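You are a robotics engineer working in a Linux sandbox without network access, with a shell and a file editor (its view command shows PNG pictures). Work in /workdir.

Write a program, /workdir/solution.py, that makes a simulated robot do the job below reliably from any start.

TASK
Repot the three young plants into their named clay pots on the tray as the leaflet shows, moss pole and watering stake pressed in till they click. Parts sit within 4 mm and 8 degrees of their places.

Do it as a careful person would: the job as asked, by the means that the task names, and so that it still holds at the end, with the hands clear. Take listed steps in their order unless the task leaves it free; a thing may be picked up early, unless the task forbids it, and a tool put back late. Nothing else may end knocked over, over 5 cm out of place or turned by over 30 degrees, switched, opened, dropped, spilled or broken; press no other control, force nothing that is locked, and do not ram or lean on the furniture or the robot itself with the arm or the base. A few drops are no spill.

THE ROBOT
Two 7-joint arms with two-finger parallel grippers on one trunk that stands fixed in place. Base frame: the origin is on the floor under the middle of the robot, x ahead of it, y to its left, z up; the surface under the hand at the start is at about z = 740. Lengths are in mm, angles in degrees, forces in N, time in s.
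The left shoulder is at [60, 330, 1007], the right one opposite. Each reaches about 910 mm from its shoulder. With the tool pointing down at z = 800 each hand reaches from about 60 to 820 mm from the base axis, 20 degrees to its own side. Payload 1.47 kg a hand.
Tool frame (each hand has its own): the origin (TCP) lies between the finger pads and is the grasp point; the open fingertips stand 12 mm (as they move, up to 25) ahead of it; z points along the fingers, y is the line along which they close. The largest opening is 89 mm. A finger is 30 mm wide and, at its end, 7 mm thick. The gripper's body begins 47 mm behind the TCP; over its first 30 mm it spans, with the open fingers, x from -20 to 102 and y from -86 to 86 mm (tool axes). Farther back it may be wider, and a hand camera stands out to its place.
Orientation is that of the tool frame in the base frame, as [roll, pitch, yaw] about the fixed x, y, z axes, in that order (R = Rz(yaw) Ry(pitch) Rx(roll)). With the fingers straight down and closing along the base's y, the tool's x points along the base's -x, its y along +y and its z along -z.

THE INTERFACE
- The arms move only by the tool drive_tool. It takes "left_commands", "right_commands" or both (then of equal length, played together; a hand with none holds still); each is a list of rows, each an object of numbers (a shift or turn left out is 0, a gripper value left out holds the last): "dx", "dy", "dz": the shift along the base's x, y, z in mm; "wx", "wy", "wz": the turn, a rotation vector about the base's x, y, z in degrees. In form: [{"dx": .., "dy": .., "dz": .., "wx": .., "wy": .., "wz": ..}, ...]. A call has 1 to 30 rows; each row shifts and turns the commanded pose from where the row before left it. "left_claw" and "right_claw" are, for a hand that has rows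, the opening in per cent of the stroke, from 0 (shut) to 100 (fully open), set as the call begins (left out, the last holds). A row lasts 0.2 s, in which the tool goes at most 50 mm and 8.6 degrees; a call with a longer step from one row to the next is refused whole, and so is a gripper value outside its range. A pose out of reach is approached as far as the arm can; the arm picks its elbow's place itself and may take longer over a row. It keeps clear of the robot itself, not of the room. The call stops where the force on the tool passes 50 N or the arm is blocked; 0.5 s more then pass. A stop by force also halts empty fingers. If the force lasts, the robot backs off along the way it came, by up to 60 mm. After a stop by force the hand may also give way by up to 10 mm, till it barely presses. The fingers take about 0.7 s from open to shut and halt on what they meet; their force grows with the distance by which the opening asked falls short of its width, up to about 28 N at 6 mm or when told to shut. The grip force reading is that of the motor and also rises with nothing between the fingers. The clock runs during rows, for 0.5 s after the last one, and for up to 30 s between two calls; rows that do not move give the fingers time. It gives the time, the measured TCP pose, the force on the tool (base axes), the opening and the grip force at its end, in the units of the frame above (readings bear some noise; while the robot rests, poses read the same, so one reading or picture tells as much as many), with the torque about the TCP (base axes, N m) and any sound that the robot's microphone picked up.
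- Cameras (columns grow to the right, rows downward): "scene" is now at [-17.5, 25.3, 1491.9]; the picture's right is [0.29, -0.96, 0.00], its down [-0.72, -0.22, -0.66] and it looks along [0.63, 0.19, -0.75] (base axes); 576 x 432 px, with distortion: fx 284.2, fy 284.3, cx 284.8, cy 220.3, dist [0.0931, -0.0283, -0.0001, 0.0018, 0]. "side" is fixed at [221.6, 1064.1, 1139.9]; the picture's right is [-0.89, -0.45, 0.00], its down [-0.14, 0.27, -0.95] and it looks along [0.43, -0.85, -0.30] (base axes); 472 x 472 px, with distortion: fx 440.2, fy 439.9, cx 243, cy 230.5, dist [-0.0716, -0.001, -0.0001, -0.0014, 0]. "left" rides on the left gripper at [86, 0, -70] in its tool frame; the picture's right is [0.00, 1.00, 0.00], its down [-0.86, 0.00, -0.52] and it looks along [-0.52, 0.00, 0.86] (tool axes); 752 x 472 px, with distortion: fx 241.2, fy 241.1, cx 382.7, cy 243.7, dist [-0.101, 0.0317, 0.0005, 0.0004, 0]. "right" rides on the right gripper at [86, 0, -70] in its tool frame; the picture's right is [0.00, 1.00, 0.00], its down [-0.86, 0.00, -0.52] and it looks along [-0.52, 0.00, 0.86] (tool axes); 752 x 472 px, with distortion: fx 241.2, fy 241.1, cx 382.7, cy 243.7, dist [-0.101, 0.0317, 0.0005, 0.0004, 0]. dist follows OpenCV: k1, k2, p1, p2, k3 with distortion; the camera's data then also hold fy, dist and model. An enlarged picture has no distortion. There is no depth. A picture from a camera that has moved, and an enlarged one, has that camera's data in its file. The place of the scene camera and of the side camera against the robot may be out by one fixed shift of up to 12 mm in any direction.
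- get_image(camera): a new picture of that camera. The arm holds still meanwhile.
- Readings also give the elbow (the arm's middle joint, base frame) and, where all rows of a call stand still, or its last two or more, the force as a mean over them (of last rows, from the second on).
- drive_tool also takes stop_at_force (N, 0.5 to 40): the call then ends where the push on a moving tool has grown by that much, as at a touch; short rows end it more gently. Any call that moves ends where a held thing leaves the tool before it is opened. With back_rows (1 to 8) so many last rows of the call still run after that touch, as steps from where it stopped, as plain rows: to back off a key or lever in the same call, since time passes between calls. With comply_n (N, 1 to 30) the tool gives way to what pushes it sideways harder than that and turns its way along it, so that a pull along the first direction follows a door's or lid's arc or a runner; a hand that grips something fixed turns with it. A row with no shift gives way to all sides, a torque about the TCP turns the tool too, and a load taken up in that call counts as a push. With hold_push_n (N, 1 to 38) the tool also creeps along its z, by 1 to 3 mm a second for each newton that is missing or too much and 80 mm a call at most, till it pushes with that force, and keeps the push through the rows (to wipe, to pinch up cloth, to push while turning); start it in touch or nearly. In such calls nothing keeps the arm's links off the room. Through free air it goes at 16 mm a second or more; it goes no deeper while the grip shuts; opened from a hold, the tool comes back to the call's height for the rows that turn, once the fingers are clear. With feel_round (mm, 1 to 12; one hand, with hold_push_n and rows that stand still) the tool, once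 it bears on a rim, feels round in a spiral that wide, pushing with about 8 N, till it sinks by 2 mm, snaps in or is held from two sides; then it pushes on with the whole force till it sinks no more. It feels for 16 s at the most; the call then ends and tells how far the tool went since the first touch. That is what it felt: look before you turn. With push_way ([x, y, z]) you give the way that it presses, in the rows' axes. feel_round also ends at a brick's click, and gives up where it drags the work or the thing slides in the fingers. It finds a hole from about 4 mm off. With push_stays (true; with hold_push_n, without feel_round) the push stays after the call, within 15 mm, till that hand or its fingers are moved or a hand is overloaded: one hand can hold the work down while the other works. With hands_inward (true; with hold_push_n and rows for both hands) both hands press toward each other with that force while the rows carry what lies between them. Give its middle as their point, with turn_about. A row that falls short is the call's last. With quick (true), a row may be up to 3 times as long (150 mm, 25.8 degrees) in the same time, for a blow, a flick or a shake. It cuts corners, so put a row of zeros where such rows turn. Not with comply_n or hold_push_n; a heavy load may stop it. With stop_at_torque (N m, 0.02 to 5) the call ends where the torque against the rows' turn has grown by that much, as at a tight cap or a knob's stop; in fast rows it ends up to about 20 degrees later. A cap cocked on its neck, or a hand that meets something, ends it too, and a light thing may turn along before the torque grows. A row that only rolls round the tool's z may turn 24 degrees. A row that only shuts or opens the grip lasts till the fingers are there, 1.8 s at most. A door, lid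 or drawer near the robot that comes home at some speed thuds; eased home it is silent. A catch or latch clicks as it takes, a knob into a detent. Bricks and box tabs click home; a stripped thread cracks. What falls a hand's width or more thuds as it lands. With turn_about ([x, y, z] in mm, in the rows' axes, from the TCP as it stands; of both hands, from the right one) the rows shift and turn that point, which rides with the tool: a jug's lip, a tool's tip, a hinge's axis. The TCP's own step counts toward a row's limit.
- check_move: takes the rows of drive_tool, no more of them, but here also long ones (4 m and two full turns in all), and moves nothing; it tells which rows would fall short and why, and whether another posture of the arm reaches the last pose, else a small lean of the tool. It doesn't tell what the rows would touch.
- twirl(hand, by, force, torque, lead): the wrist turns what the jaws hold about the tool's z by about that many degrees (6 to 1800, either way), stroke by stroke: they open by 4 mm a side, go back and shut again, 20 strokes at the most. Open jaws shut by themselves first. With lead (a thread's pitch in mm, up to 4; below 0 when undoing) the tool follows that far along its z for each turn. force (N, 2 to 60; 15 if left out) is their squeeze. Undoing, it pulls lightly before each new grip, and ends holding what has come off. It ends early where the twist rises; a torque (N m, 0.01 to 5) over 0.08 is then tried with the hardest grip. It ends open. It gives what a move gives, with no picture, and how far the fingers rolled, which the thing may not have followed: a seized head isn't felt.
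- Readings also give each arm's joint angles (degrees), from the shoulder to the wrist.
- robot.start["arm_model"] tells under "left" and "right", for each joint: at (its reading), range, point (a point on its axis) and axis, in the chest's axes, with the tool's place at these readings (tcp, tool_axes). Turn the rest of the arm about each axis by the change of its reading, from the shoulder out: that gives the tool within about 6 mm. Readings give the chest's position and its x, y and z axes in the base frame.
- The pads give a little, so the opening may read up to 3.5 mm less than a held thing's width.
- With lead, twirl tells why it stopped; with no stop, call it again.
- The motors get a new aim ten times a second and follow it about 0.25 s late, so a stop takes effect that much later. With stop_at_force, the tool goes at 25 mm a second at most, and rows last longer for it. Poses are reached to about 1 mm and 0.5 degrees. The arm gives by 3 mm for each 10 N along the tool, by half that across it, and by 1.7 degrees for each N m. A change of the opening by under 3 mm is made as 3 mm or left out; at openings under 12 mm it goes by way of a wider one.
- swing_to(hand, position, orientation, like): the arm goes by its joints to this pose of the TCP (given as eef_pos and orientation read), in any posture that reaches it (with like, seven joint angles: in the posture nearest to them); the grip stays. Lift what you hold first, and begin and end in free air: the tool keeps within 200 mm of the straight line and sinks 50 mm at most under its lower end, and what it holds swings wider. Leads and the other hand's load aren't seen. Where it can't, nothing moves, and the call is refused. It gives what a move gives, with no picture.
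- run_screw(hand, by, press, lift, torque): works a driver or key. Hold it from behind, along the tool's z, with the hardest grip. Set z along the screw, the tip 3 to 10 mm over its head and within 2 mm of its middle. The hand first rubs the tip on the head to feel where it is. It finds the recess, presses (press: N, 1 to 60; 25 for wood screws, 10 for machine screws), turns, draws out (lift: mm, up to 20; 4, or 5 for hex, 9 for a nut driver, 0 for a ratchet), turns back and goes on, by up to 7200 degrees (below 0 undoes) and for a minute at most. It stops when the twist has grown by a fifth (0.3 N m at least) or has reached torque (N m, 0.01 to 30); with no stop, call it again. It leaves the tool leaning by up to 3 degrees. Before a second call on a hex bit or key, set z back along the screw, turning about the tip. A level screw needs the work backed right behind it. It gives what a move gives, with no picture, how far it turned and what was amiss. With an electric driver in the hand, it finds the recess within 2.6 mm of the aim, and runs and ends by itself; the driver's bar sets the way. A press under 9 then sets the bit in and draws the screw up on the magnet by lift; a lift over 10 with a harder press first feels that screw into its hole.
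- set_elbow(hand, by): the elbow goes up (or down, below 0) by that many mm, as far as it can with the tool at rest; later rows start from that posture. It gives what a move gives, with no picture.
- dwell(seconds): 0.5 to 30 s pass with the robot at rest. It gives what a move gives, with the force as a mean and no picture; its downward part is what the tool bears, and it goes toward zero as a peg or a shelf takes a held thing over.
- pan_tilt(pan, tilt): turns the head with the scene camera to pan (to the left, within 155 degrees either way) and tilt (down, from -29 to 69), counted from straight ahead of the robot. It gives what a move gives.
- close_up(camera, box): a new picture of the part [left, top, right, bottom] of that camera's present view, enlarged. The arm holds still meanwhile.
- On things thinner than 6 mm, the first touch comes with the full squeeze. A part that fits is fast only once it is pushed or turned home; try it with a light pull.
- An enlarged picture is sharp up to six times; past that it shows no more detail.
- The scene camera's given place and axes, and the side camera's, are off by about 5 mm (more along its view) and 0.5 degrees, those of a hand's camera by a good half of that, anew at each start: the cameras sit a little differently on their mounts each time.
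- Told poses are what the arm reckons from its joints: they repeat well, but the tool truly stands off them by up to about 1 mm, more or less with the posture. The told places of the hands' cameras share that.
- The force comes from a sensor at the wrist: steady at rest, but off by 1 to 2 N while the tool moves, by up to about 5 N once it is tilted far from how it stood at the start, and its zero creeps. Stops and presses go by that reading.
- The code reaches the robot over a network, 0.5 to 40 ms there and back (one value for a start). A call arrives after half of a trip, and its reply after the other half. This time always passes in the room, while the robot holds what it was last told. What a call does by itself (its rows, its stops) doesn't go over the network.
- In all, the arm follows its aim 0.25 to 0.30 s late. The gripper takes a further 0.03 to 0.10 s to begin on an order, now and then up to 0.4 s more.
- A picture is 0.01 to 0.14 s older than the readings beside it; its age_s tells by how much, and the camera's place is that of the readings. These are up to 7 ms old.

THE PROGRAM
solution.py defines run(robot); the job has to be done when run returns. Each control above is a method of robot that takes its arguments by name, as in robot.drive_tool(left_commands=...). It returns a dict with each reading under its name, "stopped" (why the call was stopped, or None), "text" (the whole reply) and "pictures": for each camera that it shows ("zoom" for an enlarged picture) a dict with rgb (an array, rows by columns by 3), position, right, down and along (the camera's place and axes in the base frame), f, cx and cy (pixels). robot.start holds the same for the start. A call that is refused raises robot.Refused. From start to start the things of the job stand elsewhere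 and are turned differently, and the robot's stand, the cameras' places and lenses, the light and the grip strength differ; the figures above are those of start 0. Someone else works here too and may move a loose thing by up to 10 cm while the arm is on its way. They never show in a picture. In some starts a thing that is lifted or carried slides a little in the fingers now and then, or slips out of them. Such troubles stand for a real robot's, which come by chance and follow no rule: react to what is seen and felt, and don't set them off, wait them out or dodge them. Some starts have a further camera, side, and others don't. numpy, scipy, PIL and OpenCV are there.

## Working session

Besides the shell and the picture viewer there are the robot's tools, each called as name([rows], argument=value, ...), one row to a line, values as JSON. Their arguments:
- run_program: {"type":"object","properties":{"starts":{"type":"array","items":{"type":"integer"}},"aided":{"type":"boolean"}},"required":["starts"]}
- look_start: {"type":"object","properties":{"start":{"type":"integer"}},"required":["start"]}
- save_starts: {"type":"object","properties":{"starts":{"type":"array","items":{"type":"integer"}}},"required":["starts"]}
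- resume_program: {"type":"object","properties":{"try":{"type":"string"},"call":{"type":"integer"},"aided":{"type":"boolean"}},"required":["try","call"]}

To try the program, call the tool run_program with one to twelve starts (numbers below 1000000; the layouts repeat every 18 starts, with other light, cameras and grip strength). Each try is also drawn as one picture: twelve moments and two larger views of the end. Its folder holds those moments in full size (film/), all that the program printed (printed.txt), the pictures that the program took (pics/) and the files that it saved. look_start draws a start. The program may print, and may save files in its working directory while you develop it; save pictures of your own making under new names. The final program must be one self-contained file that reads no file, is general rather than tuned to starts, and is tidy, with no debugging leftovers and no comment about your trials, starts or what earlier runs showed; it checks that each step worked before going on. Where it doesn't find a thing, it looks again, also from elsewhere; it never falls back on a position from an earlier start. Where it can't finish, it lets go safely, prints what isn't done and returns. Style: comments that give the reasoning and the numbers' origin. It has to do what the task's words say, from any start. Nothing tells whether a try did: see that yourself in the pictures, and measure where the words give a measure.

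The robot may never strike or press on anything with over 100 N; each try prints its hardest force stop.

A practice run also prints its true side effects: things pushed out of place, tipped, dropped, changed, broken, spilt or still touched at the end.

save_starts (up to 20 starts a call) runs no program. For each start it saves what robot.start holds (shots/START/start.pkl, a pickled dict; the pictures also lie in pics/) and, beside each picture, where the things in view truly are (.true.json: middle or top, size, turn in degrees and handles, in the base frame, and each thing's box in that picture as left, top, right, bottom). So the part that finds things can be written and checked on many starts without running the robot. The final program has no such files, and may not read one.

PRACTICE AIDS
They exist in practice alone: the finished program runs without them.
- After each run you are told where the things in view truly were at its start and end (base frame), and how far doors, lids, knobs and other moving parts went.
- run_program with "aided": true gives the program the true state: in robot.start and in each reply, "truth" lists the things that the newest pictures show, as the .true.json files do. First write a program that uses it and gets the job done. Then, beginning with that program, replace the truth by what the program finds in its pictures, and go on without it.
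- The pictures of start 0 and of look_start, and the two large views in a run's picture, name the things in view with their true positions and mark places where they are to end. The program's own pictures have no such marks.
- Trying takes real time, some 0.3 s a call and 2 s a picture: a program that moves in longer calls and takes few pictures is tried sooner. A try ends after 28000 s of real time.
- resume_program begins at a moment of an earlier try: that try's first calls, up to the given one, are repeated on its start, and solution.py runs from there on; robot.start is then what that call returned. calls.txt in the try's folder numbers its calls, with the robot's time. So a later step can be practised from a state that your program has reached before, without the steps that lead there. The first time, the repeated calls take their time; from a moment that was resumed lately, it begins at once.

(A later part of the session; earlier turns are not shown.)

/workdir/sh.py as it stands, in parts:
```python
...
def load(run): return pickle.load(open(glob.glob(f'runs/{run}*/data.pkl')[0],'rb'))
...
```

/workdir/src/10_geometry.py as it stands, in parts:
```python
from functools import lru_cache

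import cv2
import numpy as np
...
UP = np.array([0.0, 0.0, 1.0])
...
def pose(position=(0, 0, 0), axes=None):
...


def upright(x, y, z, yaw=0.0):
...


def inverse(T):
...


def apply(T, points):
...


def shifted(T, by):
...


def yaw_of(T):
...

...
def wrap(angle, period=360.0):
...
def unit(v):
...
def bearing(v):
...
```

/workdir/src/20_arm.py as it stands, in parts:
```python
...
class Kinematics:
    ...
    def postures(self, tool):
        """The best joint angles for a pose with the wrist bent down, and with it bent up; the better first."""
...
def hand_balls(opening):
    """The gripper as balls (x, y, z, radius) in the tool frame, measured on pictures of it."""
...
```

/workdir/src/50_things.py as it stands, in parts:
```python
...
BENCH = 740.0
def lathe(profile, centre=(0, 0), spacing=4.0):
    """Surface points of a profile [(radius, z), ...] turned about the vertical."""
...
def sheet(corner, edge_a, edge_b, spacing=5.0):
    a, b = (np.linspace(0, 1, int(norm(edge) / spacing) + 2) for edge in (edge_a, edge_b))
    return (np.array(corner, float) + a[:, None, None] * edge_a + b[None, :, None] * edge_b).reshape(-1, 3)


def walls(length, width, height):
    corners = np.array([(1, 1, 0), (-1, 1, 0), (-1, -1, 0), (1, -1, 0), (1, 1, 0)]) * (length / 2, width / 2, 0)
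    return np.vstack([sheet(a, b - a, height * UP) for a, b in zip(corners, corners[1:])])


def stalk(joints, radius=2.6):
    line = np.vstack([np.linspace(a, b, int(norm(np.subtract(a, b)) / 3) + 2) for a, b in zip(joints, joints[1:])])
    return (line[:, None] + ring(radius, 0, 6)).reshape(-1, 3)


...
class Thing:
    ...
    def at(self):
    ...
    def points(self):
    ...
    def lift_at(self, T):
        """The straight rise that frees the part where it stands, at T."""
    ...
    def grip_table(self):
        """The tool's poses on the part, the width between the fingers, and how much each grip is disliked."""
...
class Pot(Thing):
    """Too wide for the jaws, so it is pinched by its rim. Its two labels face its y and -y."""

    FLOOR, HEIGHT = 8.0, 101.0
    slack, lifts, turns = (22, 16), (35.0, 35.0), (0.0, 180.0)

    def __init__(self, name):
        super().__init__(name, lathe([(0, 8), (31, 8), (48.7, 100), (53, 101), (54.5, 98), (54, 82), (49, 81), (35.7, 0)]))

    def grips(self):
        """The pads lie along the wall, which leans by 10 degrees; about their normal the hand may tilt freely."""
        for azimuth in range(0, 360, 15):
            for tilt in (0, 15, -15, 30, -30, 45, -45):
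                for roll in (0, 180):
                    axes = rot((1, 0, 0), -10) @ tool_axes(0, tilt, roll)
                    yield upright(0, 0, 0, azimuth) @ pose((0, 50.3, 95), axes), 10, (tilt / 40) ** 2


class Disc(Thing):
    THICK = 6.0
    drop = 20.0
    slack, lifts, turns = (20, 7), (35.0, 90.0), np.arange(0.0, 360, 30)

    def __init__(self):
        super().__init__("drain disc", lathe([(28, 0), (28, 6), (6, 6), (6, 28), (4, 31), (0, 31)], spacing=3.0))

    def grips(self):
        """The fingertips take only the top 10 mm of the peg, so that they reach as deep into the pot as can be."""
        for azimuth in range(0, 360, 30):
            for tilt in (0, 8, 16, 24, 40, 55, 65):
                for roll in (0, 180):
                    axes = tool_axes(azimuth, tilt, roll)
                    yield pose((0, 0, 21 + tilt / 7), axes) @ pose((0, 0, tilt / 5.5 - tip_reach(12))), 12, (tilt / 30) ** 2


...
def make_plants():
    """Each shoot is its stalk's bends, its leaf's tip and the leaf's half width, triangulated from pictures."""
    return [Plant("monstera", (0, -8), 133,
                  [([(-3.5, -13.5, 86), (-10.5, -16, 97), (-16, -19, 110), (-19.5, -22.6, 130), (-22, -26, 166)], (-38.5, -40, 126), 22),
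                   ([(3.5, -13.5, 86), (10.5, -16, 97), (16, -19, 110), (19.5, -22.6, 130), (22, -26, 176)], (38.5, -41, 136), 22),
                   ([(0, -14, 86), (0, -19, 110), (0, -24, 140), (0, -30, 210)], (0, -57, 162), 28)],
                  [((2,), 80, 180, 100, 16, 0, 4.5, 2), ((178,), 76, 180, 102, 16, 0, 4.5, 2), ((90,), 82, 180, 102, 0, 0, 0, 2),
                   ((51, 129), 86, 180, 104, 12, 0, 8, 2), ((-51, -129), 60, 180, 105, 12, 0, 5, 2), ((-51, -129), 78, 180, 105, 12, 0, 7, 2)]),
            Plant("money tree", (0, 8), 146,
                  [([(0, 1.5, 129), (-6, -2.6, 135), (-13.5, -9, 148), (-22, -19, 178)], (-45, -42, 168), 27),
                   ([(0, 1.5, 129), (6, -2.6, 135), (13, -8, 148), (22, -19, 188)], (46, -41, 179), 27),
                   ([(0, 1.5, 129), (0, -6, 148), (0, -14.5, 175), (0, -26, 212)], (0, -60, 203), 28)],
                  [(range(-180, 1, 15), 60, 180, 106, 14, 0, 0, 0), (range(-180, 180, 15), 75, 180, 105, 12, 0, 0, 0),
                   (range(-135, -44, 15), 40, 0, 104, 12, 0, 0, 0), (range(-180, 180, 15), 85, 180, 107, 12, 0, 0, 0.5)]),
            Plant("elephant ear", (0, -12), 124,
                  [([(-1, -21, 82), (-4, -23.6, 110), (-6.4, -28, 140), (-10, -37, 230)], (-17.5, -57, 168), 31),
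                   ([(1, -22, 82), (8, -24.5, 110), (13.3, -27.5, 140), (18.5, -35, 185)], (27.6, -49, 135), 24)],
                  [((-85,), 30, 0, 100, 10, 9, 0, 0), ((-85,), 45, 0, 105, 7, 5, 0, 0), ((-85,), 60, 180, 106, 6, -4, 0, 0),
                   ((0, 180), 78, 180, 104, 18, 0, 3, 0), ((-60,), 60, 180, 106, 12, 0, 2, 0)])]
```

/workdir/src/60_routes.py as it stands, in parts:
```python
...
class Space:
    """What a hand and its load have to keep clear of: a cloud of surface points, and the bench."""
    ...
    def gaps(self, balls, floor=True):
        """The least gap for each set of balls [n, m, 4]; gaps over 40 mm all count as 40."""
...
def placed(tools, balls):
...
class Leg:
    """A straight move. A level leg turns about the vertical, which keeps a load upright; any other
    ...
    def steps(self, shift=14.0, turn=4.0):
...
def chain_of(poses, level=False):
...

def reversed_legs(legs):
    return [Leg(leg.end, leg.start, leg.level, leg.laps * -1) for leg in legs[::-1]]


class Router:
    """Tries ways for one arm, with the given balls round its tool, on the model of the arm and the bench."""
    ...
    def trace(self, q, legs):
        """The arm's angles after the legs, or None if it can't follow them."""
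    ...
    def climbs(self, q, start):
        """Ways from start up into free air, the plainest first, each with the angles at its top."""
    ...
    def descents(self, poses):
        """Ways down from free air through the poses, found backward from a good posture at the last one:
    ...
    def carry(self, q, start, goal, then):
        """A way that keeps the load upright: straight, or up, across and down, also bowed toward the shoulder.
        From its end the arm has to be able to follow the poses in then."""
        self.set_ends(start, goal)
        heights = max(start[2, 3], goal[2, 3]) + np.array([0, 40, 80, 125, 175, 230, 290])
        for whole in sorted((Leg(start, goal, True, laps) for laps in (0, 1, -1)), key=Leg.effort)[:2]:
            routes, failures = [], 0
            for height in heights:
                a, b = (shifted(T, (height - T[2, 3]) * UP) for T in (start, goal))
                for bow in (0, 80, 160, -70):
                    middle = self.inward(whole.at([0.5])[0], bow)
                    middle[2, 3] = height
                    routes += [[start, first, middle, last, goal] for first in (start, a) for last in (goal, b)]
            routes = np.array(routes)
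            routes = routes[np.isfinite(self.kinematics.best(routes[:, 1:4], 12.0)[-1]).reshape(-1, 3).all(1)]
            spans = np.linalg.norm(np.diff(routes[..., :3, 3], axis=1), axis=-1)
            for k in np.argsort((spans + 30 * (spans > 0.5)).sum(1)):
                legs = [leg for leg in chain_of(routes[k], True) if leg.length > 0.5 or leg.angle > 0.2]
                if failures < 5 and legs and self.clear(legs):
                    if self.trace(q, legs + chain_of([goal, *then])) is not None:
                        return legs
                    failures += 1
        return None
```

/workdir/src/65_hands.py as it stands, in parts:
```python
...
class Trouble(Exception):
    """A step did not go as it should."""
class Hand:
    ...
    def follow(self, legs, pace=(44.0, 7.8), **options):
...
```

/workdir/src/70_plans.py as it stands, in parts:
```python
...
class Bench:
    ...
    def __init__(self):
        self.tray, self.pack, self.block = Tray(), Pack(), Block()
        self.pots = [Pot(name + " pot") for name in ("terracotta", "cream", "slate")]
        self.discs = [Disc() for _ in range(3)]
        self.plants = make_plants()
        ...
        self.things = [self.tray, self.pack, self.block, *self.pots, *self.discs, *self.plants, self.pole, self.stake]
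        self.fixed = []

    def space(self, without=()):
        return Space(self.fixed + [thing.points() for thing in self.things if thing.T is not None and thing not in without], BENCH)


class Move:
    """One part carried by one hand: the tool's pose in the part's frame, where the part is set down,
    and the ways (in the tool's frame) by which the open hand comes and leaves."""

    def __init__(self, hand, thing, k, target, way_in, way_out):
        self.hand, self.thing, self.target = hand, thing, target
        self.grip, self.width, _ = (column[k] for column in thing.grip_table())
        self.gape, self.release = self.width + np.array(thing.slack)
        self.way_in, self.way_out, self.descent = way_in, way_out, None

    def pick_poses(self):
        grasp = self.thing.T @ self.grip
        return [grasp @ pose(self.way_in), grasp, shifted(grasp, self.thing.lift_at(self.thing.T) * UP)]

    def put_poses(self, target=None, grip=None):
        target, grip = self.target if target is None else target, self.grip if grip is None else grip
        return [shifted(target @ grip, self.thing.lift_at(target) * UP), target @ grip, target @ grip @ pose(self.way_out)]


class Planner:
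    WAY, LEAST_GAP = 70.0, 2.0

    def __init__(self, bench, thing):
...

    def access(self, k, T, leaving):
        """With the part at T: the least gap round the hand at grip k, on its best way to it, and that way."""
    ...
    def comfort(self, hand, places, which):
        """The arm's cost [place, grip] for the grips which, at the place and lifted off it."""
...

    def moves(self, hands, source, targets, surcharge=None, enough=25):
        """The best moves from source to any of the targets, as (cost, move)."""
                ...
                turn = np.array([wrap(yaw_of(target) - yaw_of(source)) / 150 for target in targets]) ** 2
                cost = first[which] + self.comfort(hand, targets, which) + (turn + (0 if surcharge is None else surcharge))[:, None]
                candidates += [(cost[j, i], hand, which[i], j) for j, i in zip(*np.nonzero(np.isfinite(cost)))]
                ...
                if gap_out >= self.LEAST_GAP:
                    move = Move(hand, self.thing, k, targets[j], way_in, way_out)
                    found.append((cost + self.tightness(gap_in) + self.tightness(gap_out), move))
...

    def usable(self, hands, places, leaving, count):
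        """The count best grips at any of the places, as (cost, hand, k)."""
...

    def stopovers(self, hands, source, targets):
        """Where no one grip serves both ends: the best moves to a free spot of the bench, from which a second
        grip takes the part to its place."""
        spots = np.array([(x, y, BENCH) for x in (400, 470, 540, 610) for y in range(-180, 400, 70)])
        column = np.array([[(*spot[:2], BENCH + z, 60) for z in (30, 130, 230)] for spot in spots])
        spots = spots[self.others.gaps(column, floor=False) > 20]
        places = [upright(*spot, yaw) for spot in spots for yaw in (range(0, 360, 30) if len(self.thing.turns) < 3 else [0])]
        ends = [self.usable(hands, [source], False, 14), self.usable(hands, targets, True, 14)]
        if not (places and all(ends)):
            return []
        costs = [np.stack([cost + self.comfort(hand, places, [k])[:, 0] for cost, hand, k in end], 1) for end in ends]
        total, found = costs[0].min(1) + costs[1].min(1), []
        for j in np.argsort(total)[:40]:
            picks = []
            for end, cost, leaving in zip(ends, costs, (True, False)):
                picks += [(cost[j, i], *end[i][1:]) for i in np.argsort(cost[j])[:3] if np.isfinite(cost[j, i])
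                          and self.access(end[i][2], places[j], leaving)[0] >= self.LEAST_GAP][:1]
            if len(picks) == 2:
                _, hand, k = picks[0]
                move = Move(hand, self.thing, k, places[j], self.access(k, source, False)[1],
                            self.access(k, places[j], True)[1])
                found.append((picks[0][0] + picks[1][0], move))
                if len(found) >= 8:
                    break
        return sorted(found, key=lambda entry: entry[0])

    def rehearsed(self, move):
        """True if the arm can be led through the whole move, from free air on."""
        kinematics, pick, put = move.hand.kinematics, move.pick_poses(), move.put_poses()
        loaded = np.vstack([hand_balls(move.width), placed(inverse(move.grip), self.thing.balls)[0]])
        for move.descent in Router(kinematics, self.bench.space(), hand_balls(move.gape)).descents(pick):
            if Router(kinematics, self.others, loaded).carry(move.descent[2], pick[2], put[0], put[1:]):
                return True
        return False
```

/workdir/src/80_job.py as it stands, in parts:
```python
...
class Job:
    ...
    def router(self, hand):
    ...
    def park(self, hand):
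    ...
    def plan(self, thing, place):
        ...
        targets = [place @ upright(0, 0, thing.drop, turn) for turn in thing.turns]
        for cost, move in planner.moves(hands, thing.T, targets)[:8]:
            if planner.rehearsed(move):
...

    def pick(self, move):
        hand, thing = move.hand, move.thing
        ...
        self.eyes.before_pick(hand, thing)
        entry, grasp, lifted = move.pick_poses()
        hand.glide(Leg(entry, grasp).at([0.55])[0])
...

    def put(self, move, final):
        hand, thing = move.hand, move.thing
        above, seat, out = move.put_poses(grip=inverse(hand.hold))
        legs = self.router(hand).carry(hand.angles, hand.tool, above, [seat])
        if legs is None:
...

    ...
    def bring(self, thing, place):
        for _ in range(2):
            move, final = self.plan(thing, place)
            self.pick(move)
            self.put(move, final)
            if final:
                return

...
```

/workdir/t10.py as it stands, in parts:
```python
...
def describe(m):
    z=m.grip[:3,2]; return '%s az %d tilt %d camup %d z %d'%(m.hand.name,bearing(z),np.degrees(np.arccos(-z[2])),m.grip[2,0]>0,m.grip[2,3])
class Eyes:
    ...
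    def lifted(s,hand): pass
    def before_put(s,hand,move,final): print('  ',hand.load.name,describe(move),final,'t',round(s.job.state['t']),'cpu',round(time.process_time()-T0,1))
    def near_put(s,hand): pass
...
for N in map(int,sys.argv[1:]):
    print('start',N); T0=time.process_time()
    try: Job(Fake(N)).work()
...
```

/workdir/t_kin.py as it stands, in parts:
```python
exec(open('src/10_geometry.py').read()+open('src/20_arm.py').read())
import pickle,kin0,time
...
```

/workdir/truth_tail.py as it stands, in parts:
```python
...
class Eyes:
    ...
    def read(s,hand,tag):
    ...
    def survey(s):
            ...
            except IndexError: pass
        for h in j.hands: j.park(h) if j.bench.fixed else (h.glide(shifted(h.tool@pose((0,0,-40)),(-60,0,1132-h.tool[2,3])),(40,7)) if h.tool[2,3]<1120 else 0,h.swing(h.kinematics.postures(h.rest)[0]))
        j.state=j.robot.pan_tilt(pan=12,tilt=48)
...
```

```bash
cd /workdir && cat runs/013*/log.txt | cut -c1-200
```

```text
==  monstera 3 az 52 tilt 86 camup 1 z 104 w 32 gaps 6.7 7.2 [ -0.  -0. -70.] [ -0.  -0. -70.]
   in d [0. 0. 0.] dyaw 0 tilt 0 op 54.0 F [4.  0.8 2.3]
   lifted d [-0.2  0.5 -0.4] dyaw -1 tilt 1 op 29.6 F [4.  0.9 0.4]
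   seat True [ 0.6  0.2 -0.2]
   open d [ 0.3 -1.8 -0.1] dyaw -0 tilt 0 op 68.4 F [3.6 0.7 2.7]
   out touch=False d [ 0.3 -1.8 -0.1] dyaw -0 tilt 0 op 68.4 F [3.6 0.7 2.7]
==  monstera 0 az 3 tilt 80 camup 1 z 101 w 23 gaps 5.1 7.5 [ -0.  -0. -70.] [ -0.  -0. -70.]
   in d [0. 0. 0.] dyaw 0 tilt 0 op 44.5 F [1.5 0.4 3.5]
   lifted d [ 0.9  1.4 -1.2] dyaw 1 tilt 1 op 23.6 F [1.3 0.3 1.8]
   seat True [ 0.2 -0.7  0.2]
   open d [ 0.6 -0.8 -0.8] dyaw 1 tilt 0 op 58.5 F [2.5 0.5 2.9]
   out touch=False d [ 0.6 -0.8 -0.8] dyaw 1 tilt 0 op 58.5 F [2.8 0.4 3. ]
==  monstera 7 az -50 tilt 78 camup 1 z 106 w 32 gaps 11.1 10.4 [  0.  -0. -70.] [  0.  -0. -70.]
   in d [0. 0. 0.] dyaw 0 tilt 0 op 53.6 F [0.6 0.6 3.8]
   lifted d [ 1.2 -0.9 -4.1] dyaw 1 tilt 6 op 31.9 F [0.7 0.5 1.8]
   seat True [ 0.5 -1.   0.7]
   open d [-11.5  -9.   -0.1] dyaw 1 tilt 0 op 68.0 F [0.1 0.9 3.5]
   out touch=False d [-11.5  -9.   -0.1] dyaw 1 tilt 0 op 68.0 F [0.2 0.9 3.6]
==  monstera 5 az -48 tilt 60 camup 1 z 110 w 33 gaps 9.1 5.9 [ -0.   0. -70.] [ -0.   0. -70.]
   in d [0. 0. 0.] dyaw 0 tilt 0 op 54.7 F [-0.3  0.6  2.9]
   lifted d [ 1.6 -0.5 -0.3] dyaw -0 tilt 0 op 32.7 F [-0.2  0.6  0.9]
   seat True [ 0.5 -0.8 -0.3]
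   open d [-0.9 -0.1  0.2] dyaw 0 tilt 0 op 69.2 F [-0.6  1.2  2. ]
   out touch=False d [-0.9 -0.1  0.2] dyaw 0 tilt 0 op 69.2 F [-0.7  1.1  2. ]
==  monstera 3 az 52 tilt 86 camup 1 z 104 w 32 gaps 6.7 7.2 [ -0.  -0. -70.] [ -0.  -0. -70.]
   in d [0. 0. 0.] dyaw 0 tilt 0 op 54.0 F [2.6 0.8 3.3]
   lifted d [1.1 1.3 0.1] dyaw -0 tilt 1 op 30.0 F [2.4 0.5 1.5]
Traceback (most recent call last):
  File "solution.py", line 1300, in run
    EXP(job,b,e,L,R)
    ~~~^^^^^^^^^^^^^
  File "solution.py", line 1305, in EXP
    for k,y in ((3,-5),(0,30),(7,10),(5,-30),(3,-80),(2,-115),(4,-160),(1,-160)): trial(job,R,th,k,y,S)
                                                                                  ~~~~~^^^^^^^^^^^^^^^^
  File "solution.py", line 1294, in trial
    hand.follow(job.router(hand).carry(hand.angles,hand.tool,above,[seat]) or [Leg(hand.tool,above,True)],(32,7)); hand.glide(shifted(seat,15*UP)); t=hand.feel(shifted(seat,-4*UP),4.0,3.0); say('   se
    ~~~~~~~~~~~^^^^^^^^^^^^^^^^^^^^^^^^^^^^^^^^^^^^^^^^^^^^^^^^^^^^^^^^^^^^^^^^^^^^^^^^^^^^^^^^^^^^^^^^^^^^^^^^^^
  File "solution.py", line 893, in follow
    raise Trouble(f"the {self.name} arm fell short")
<run_path>.Trouble: the right arm fell short
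```

```bash
cd /workdir && python3 - <<'EOF'
s=open('src/50_things.py').read()
a=s.index("[((2,), 80"); b=s.index("]),",a)
s=s[:a]+"""[((2,), 80, 180, 100, 16, 0, 4.5, 2), ((178,), 76, 180, 102, 16, 0, 4.5, 2),
                   ((51,), 86, 180, 104, 12, 0, 8, 1), ((129,), 86, 180, 105, 12, 0, 8, 0), ((-51, -129), 60, 180, 105, 12, 0, 5, 0)"""+s[b:]
s=s.replace("    FLOOR, HEIGHT = 8.0, 101.0","    FLOOR, HEIGHT = 5.0, 101.0").replace("THICK = 6.0\n    drop = 20.0","THICK = 8.0\n    drop = 23.0")
open('src/50_things.py','w').write(s)

s=open('src/70_plans.py').read()
s=s.replace('''        self.fixed = []

    def space(self, without=()):
        return Space(self.fixed + [thing.points() for thing in self.things if thing.T is not None and thing not in without], BENCH)
''','''        # The robot's columns and mast with the margin that it keeps, the fence, and the neighbours' kits.
        self.fixed = [lathe([(90, 740), (90, 1090), (0, 1090)], (60, y), 14) for y in (330, -330)] + [
            lathe([(70, 740), (70, 1550)], (-60, 0), 14), sheet((960, -900, BENCH), (0, 1800, 0), (0, 0, 700), 15),
            sheet((835, -370, BENCH), (0, -400, 0), (110, 0, 270), 12), slab((665, -425), 330, 230, 25),
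            slab((665, -690), 330, 300, 150), slab((620, 940), 440, 300, 150)]

    def clouds(self, without=()):
        """The leaflet leans back from just behind the tray; its place along the tray varies, so it counts as 600 wide."""
        x, y, _ = self.tray.at if self.tray.T is not None else (720, 150, 0)
        leaflet = [sheet((min(x + 105, 815), y - 130, BENCH), edge, (110, 0, 270), 9) for edge in ((0, 600, 0), (190, 0, 0))]
        return self.fixed + leaflet + [thing.points() for thing in self.things if thing.T is not None and thing not in without]

    def space(self, without=(), extra=()):
        return Space(self.clouds(without) + list(extra), BENCH)
''')
a=s.index('class Move:'); b=s.index('class Planner')
s=s[:a]+'''class Move:
    """One part carried by one hand: the tool's pose in the part's frame, where the part is taken and set down,
    and the ways (in the tool's frame) by which the open hand comes and leaves."""

    def __init__(self, hand, thing, k, source, target, way_in, way_out):
        self.hand, self.thing, self.source, self.target = hand, thing, source, target
        self.grip, self.width, _ = (column[k] for column in thing.grip_table())
        self.gape, self.release = self.width + np.array(thing.slack)
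        self.way_in, self.way_out, self.descent, self.final = way_in, way_out, None, True

    def pick_poses(self):
        grasp = self.source @ self.grip
        return [grasp @ pose(self.way_in), grasp, shifted(grasp, self.thing.lift_at(self.source) * UP)]

    def put_poses(self):
        seat = self.target @ self.grip
        return [shifted(seat, self.thing.lift_at(self.target) * UP), seat, seat @ pose(self.way_out)]


'''+s[b:]
s=s.replace("Move(hand, self.thing, k, targets[j], way_in, way_out)","Move(hand, self.thing, k, source, targets[j], way_in, way_out)")
a=s.index('    def stopovers(')
s=s[:a]+'''    def stopovers(self, hands, source, targets):
        """Moves to a free spot of the bench from which a second grip should take the part on, the likeliest first."""
        spots = np.array([(x, y, BENCH) for x in (420, 490, 560, 620) for y in range(-250, 480, 70)])
        column = np.array([[(*spot[:2], BENCH + z, 60) for z in (30, 130, 230)] for spot in spots])
        spots = spots[self.others.gaps(column, floor=False) > 20]
        places = [upright(*spot, yaw) for spot in spots for yaw in (range(0, 360, 20) if len(self.thing.turns) < 3 else [0])]
        ends = [self.usable(hands, [source], False, 14), self.usable(hands, targets, True, 14)]
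        if not (places and all(ends)):
            return
        costs = [np.stack([cost + self.comfort(hand, places, [k])[:, 0] for cost, hand, k in end], 1) for end in ends]
        # Long turns run the wrist into its stops, so the turn is best shared between the two moves.
        turns = sum(np.array([min(abs(wrap(yaw_of(place) - yaw_of(T))) for T in end) for place in places]) ** 2
                    for end in ([source], targets)) / 60 ** 2
        total = costs[0].min(1) + costs[1].min(1) + turns
        for j in np.argsort(total)[:80]:
            picks = [[end[i][1:] for i in np.argsort(cost[j])[:3] if np.isfinite(cost[j, i])
                      and self.access(end[i][2], places[j], leaving)[0] >= 2 * self.LEAST_GAP]
                     for end, cost, leaving in zip(ends, costs, (True, False))]
            if all(picks):
                hand, k = picks[0][0]
                yield Move(hand, self.thing, k, source, places[j], self.access(k, source, False)[1], self.access(k, places[j], True)[1])

    def turnable(self, move):
        """A quick test of the joints alone, before the costly one."""
        kinematics, (_, grasp, lifted), (above, seat, _) = move.hand.kinematics, move.pick_poses(), move.put_poses()
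        for posture in kinematics.postures(grasp):
            for whole in level_legs(lifted, above):
                middle = whole.at([0.5])[0]
                middle = shifted(middle, 70 * unit((kinematics.shoulder - middle[:3, 3]) * (1, 1, 0)) + 50 * UP)
                legs = chain_of([grasp, lifted, middle, above, seat], True)
                if kinematics.follow(posture, np.concatenate([leg.steps(35, 8) for leg in legs])) is not None:
                    return True
        return False

    def rehearsed(self, move):
        """True if the arm can be led through the whole move, from free air back to free air."""
        if not self.turnable(move):
            return False
        kinematics, pick, put = move.hand.kinematics, move.pick_poses(), move.put_poses()
        before, after = (Router(kinematics, self.bench.space([self.thing], [apply(T, self.thing.cloud)]), hand_balls(gape))
                         for T, gape in ((move.source, move.gape), (move.target, move.release)))
        loaded = Router(kinematics, self.others, np.vstack([hand_balls(move.width), placed(inverse(move.grip), self.thing.balls)[0]]))
        for move.descent in before.descents(pick):
            _, angles = loaded.carry(move.descent[2], pick[2], put[0], put[1:])
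            if angles is not None and any(True for _ in after.climbs(angles, put[2])):
                return True
        return False

    def choose(self, hands, targets):
        """The next move toward the targets: straight there if a good grip serves both ends, else to a stopover."""
        direct = self.moves(hands, self.thing.T, targets)
        for move in (move for cost, move in direct if cost < self.FAIR):
            if self.rehearsed(move):
                return move
        for move in islice(self.stopovers(hands, self.thing.T, targets), 25):
            if self.rehearsed(move) and any(self.rehearsed(then) for _, then in self.moves(hands, move.target, targets, 6)[:6]):
                move.final = False
                return move
        return next((move for cost, move in direct if cost >= self.FAIR and self.rehearsed(move)), None)
'''
s=s.replace("def moves(self, hands, source, targets, surcharge=None, enough=25):","def moves(self, hands, source, targets, enough=25):").replace("(turn + (0 if surcharge is None else surcharge))[:, None]","turn[:, None]")
s=s.replace("WAY, LEAST_GAP = 70.0, 2.0","WAY, LEAST_GAP, FAIR = 70.0, 2.0, 14.0")
open('src/70_plans.py','w').write(s)

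s=open('src/50_things.py').read()
s=s.replace("* edge_a + b[None, :, None] * edge_b)","* np.array(edge_a) + b[None, :, None] * np.array(edge_b))")
s=s.replace('''def stalk(''','''def slab(centre, length, width, height):
    top = sheet((-length / 2, -width / 2, height), (length, 0, 0), (0, width, 0), 14)
    return np.vstack([walls(length, width, height, 14), top]) + (*centre, BENCH)


def stalk(''')
s=s.replace("def walls(length, width, height):","def walls(length, width, height, spacing=5.0):").replace("sheet(a, b - a, height * UP) for","sheet(a, b - a, height * UP, spacing) for")
open('src/50_things.py','w').write(s)

s=open('src/60_routes.py').read()
s=s.replace('''def reversed_legs(legs):''','''def level_legs(start, end):
    """The two ways round between two poses of an upright load, the shorter first."""
    return sorted((Leg(start, end, True, laps) for laps in (0, 1, -1)), key=Leg.effort)[:2]


def reversed_legs(legs):''')
s=s.replace("for whole in sorted((Leg(start, goal, True, laps) for laps in (0, 1, -1)), key=Leg.effort)[:2]:","for whole in level_legs(start, goal):")
s=s.replace('''                    if self.trace(q, legs + chain_of([goal, *then])) is not None:
                        return legs
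                    failures += 1
        return None''','''                    end = self.trace(q, legs + chain_of([goal, *then]))
                    if end is not None:
                        return legs, end
                    failures += 1
        return None, None''')
s=s.replace('''From its end the arm has to be able to follow the poses in then."""''','''From its end the arm has to be able to follow the poses in then. Gives the legs and the angles after those."""''')
open('src/60_routes.py','w').write(s)
s=open('src/10_geometry.py').read()
s=s.replace("from functools import lru_cache\n","from functools import lru_cache\nfrom itertools import islice\n")
open('src/10_geometry.py','w').write(s)

s=open('src/80_job.py').read()
a=s.index("        for cost, move in planner.moves("); b=s.index("    def pick(")
s=s[:a]+'''        move = planner.choose(hands, targets)
        if move is None:
            raise Trouble(f"no grip found for the {thing.name}")
        return move

'''+s[b:]
s=s.replace("        entry, grasp, lifted = move.pick_poses()","        move.source = thing.T\n        entry, grasp, lifted = move.pick_poses()")
s=s.replace("def put(self, move, final):\n        hand, thing = move.hand, move.thing\n","def put(self, move):\n        hand, thing, final = move.hand, move.thing, move.final\n        move.grip = inverse(hand.hold)\n").replace("move.put_poses(grip=inverse(hand.hold))","move.put_poses()")
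s=s.replace("legs = self.router(hand).carry(","legs, _ = self.router(hand).carry(")
s=s.replace("move, final = self.plan(thing, place)","move = self.plan(thing, place)").replace("self.put(move, final)\n            if final:","self.put(move)\n            if move.final:")
open('src/80_job.py','w').write(s)
for f in ('fake.py','truth_tail.py'):
    s=open(f).read()
    import re
    s=re.sub(r"    x,y=b.tray.at\[:2\]\n    b.fixed=.*\n","",s); s=s.replace("j.park(h) if j.bench.fixed else","j.park(h) if j.bench.tray.T is not None else")
    open(f,'w').write(s)
s=open('t10.py').read()
s=s.replace("print('  ',hand.load.name,describe(move),final,'t',round(s.job.state['t']),'cpu',round(time.process_time()-T0,1))","print('  ',hand.load.name[:7],describe(move),'' if final else 'STOP %s %d'%(move.target[:2,3],yaw_of(move.target)),'cpu',round(time.process_time()-T0),end=';')")
s=s.replace("'%s az %d tilt %d camup %d z %d'%(m.hand.name,bearing(z),np.degrees(np.arccos(-z[2])),m.grip[2,0]>0,m.grip[2,3])","'%s%d/%d'%(m.hand.name[0].upper(),round(bearing(z)),round(np.degrees(np.arccos(-z[2]))))")
s=s.replace("print('start',N)","print('\\nstart',N,end='')")
open('t10.py','w').write(s)
EOF
export OMP_NUM_THREADS=1 OPENBLAS_NUM_THREADS=1; (timeout 570 python3 -u t10.py 0 1 2 3 4 5 6 7 8 > o1 2>&1 &) ; timeout 570 python3 -u t10.py 9 10 11 12 13 14 15 16 17 > o2 2>&1; sleep 5; cat o1 o2 | sed 's/  */ /g; s/drain d/d/g; s/ cpu / /g'
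```

```text
start 0Traceback (most recent call last):
 File "/workdir/t10.py", line 22, in <module>
 try: Job(Fake(N)).work()
 ~~~~~~~~~~~~~~~~~^^
 File "/workdir/src/80_job.py", line 113, in work
 self.bring(pot, bench.tray.ring(k - 1))
 ~~~~~~~~~~^^^^^^^^^^^^^^^^^^^^^^^^^^^^^
 File "/workdir/src/80_job.py", line 104, in bring
 self.pick(move)
 ~~~~~~~~~^^^^^^
 File "/workdir/src/80_job.py", line 56, in pick
 if not move.width - 4.5 < hand.opening < move.width + 14:
 ^^^^^^^^^^^^
 File "/workdir/t10.py", line 19, in <lambda>
 Hand.opening=property(lambda h:h.rig.eyes.thing.width)
 ^^^^^^^^^^^^^^^^^^^^^^
AttributeError: 'Pot' object has no attribute 'width'

start 9Traceback (most recent call last):
 File "/workdir/t10.py", line 22, in <module>
 try: Job(Fake(N)).work()
 ~~~~~~~~~~~~~~~~~^^
 File "/workdir/src/80_job.py", line 113, in work
 self.bring(pot, bench.tray.ring(k - 1))
 ~~~~~~~~~~^^^^^^^^^^^^^^^^^^^^^^^^^^^^^
 File "/workdir/src/80_job.py", line 104, in bring
 self.pick(move)
 ~~~~~~~~~^^^^^^
 File "/workdir/src/80_job.py", line 56, in pick
 if not move.width - 4.5 < hand.opening < move.width + 14:
 ^^^^^^^^^^^^
 File "/workdir/t10.py", line 19, in <lambda>
 Hand.opening=property(lambda h:h.rig.eyes.thing.width)
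 ^^^^^^^^^^^^^^^^^^^^^^
AttributeError: 'Pot' object has no attribute 'width'
```

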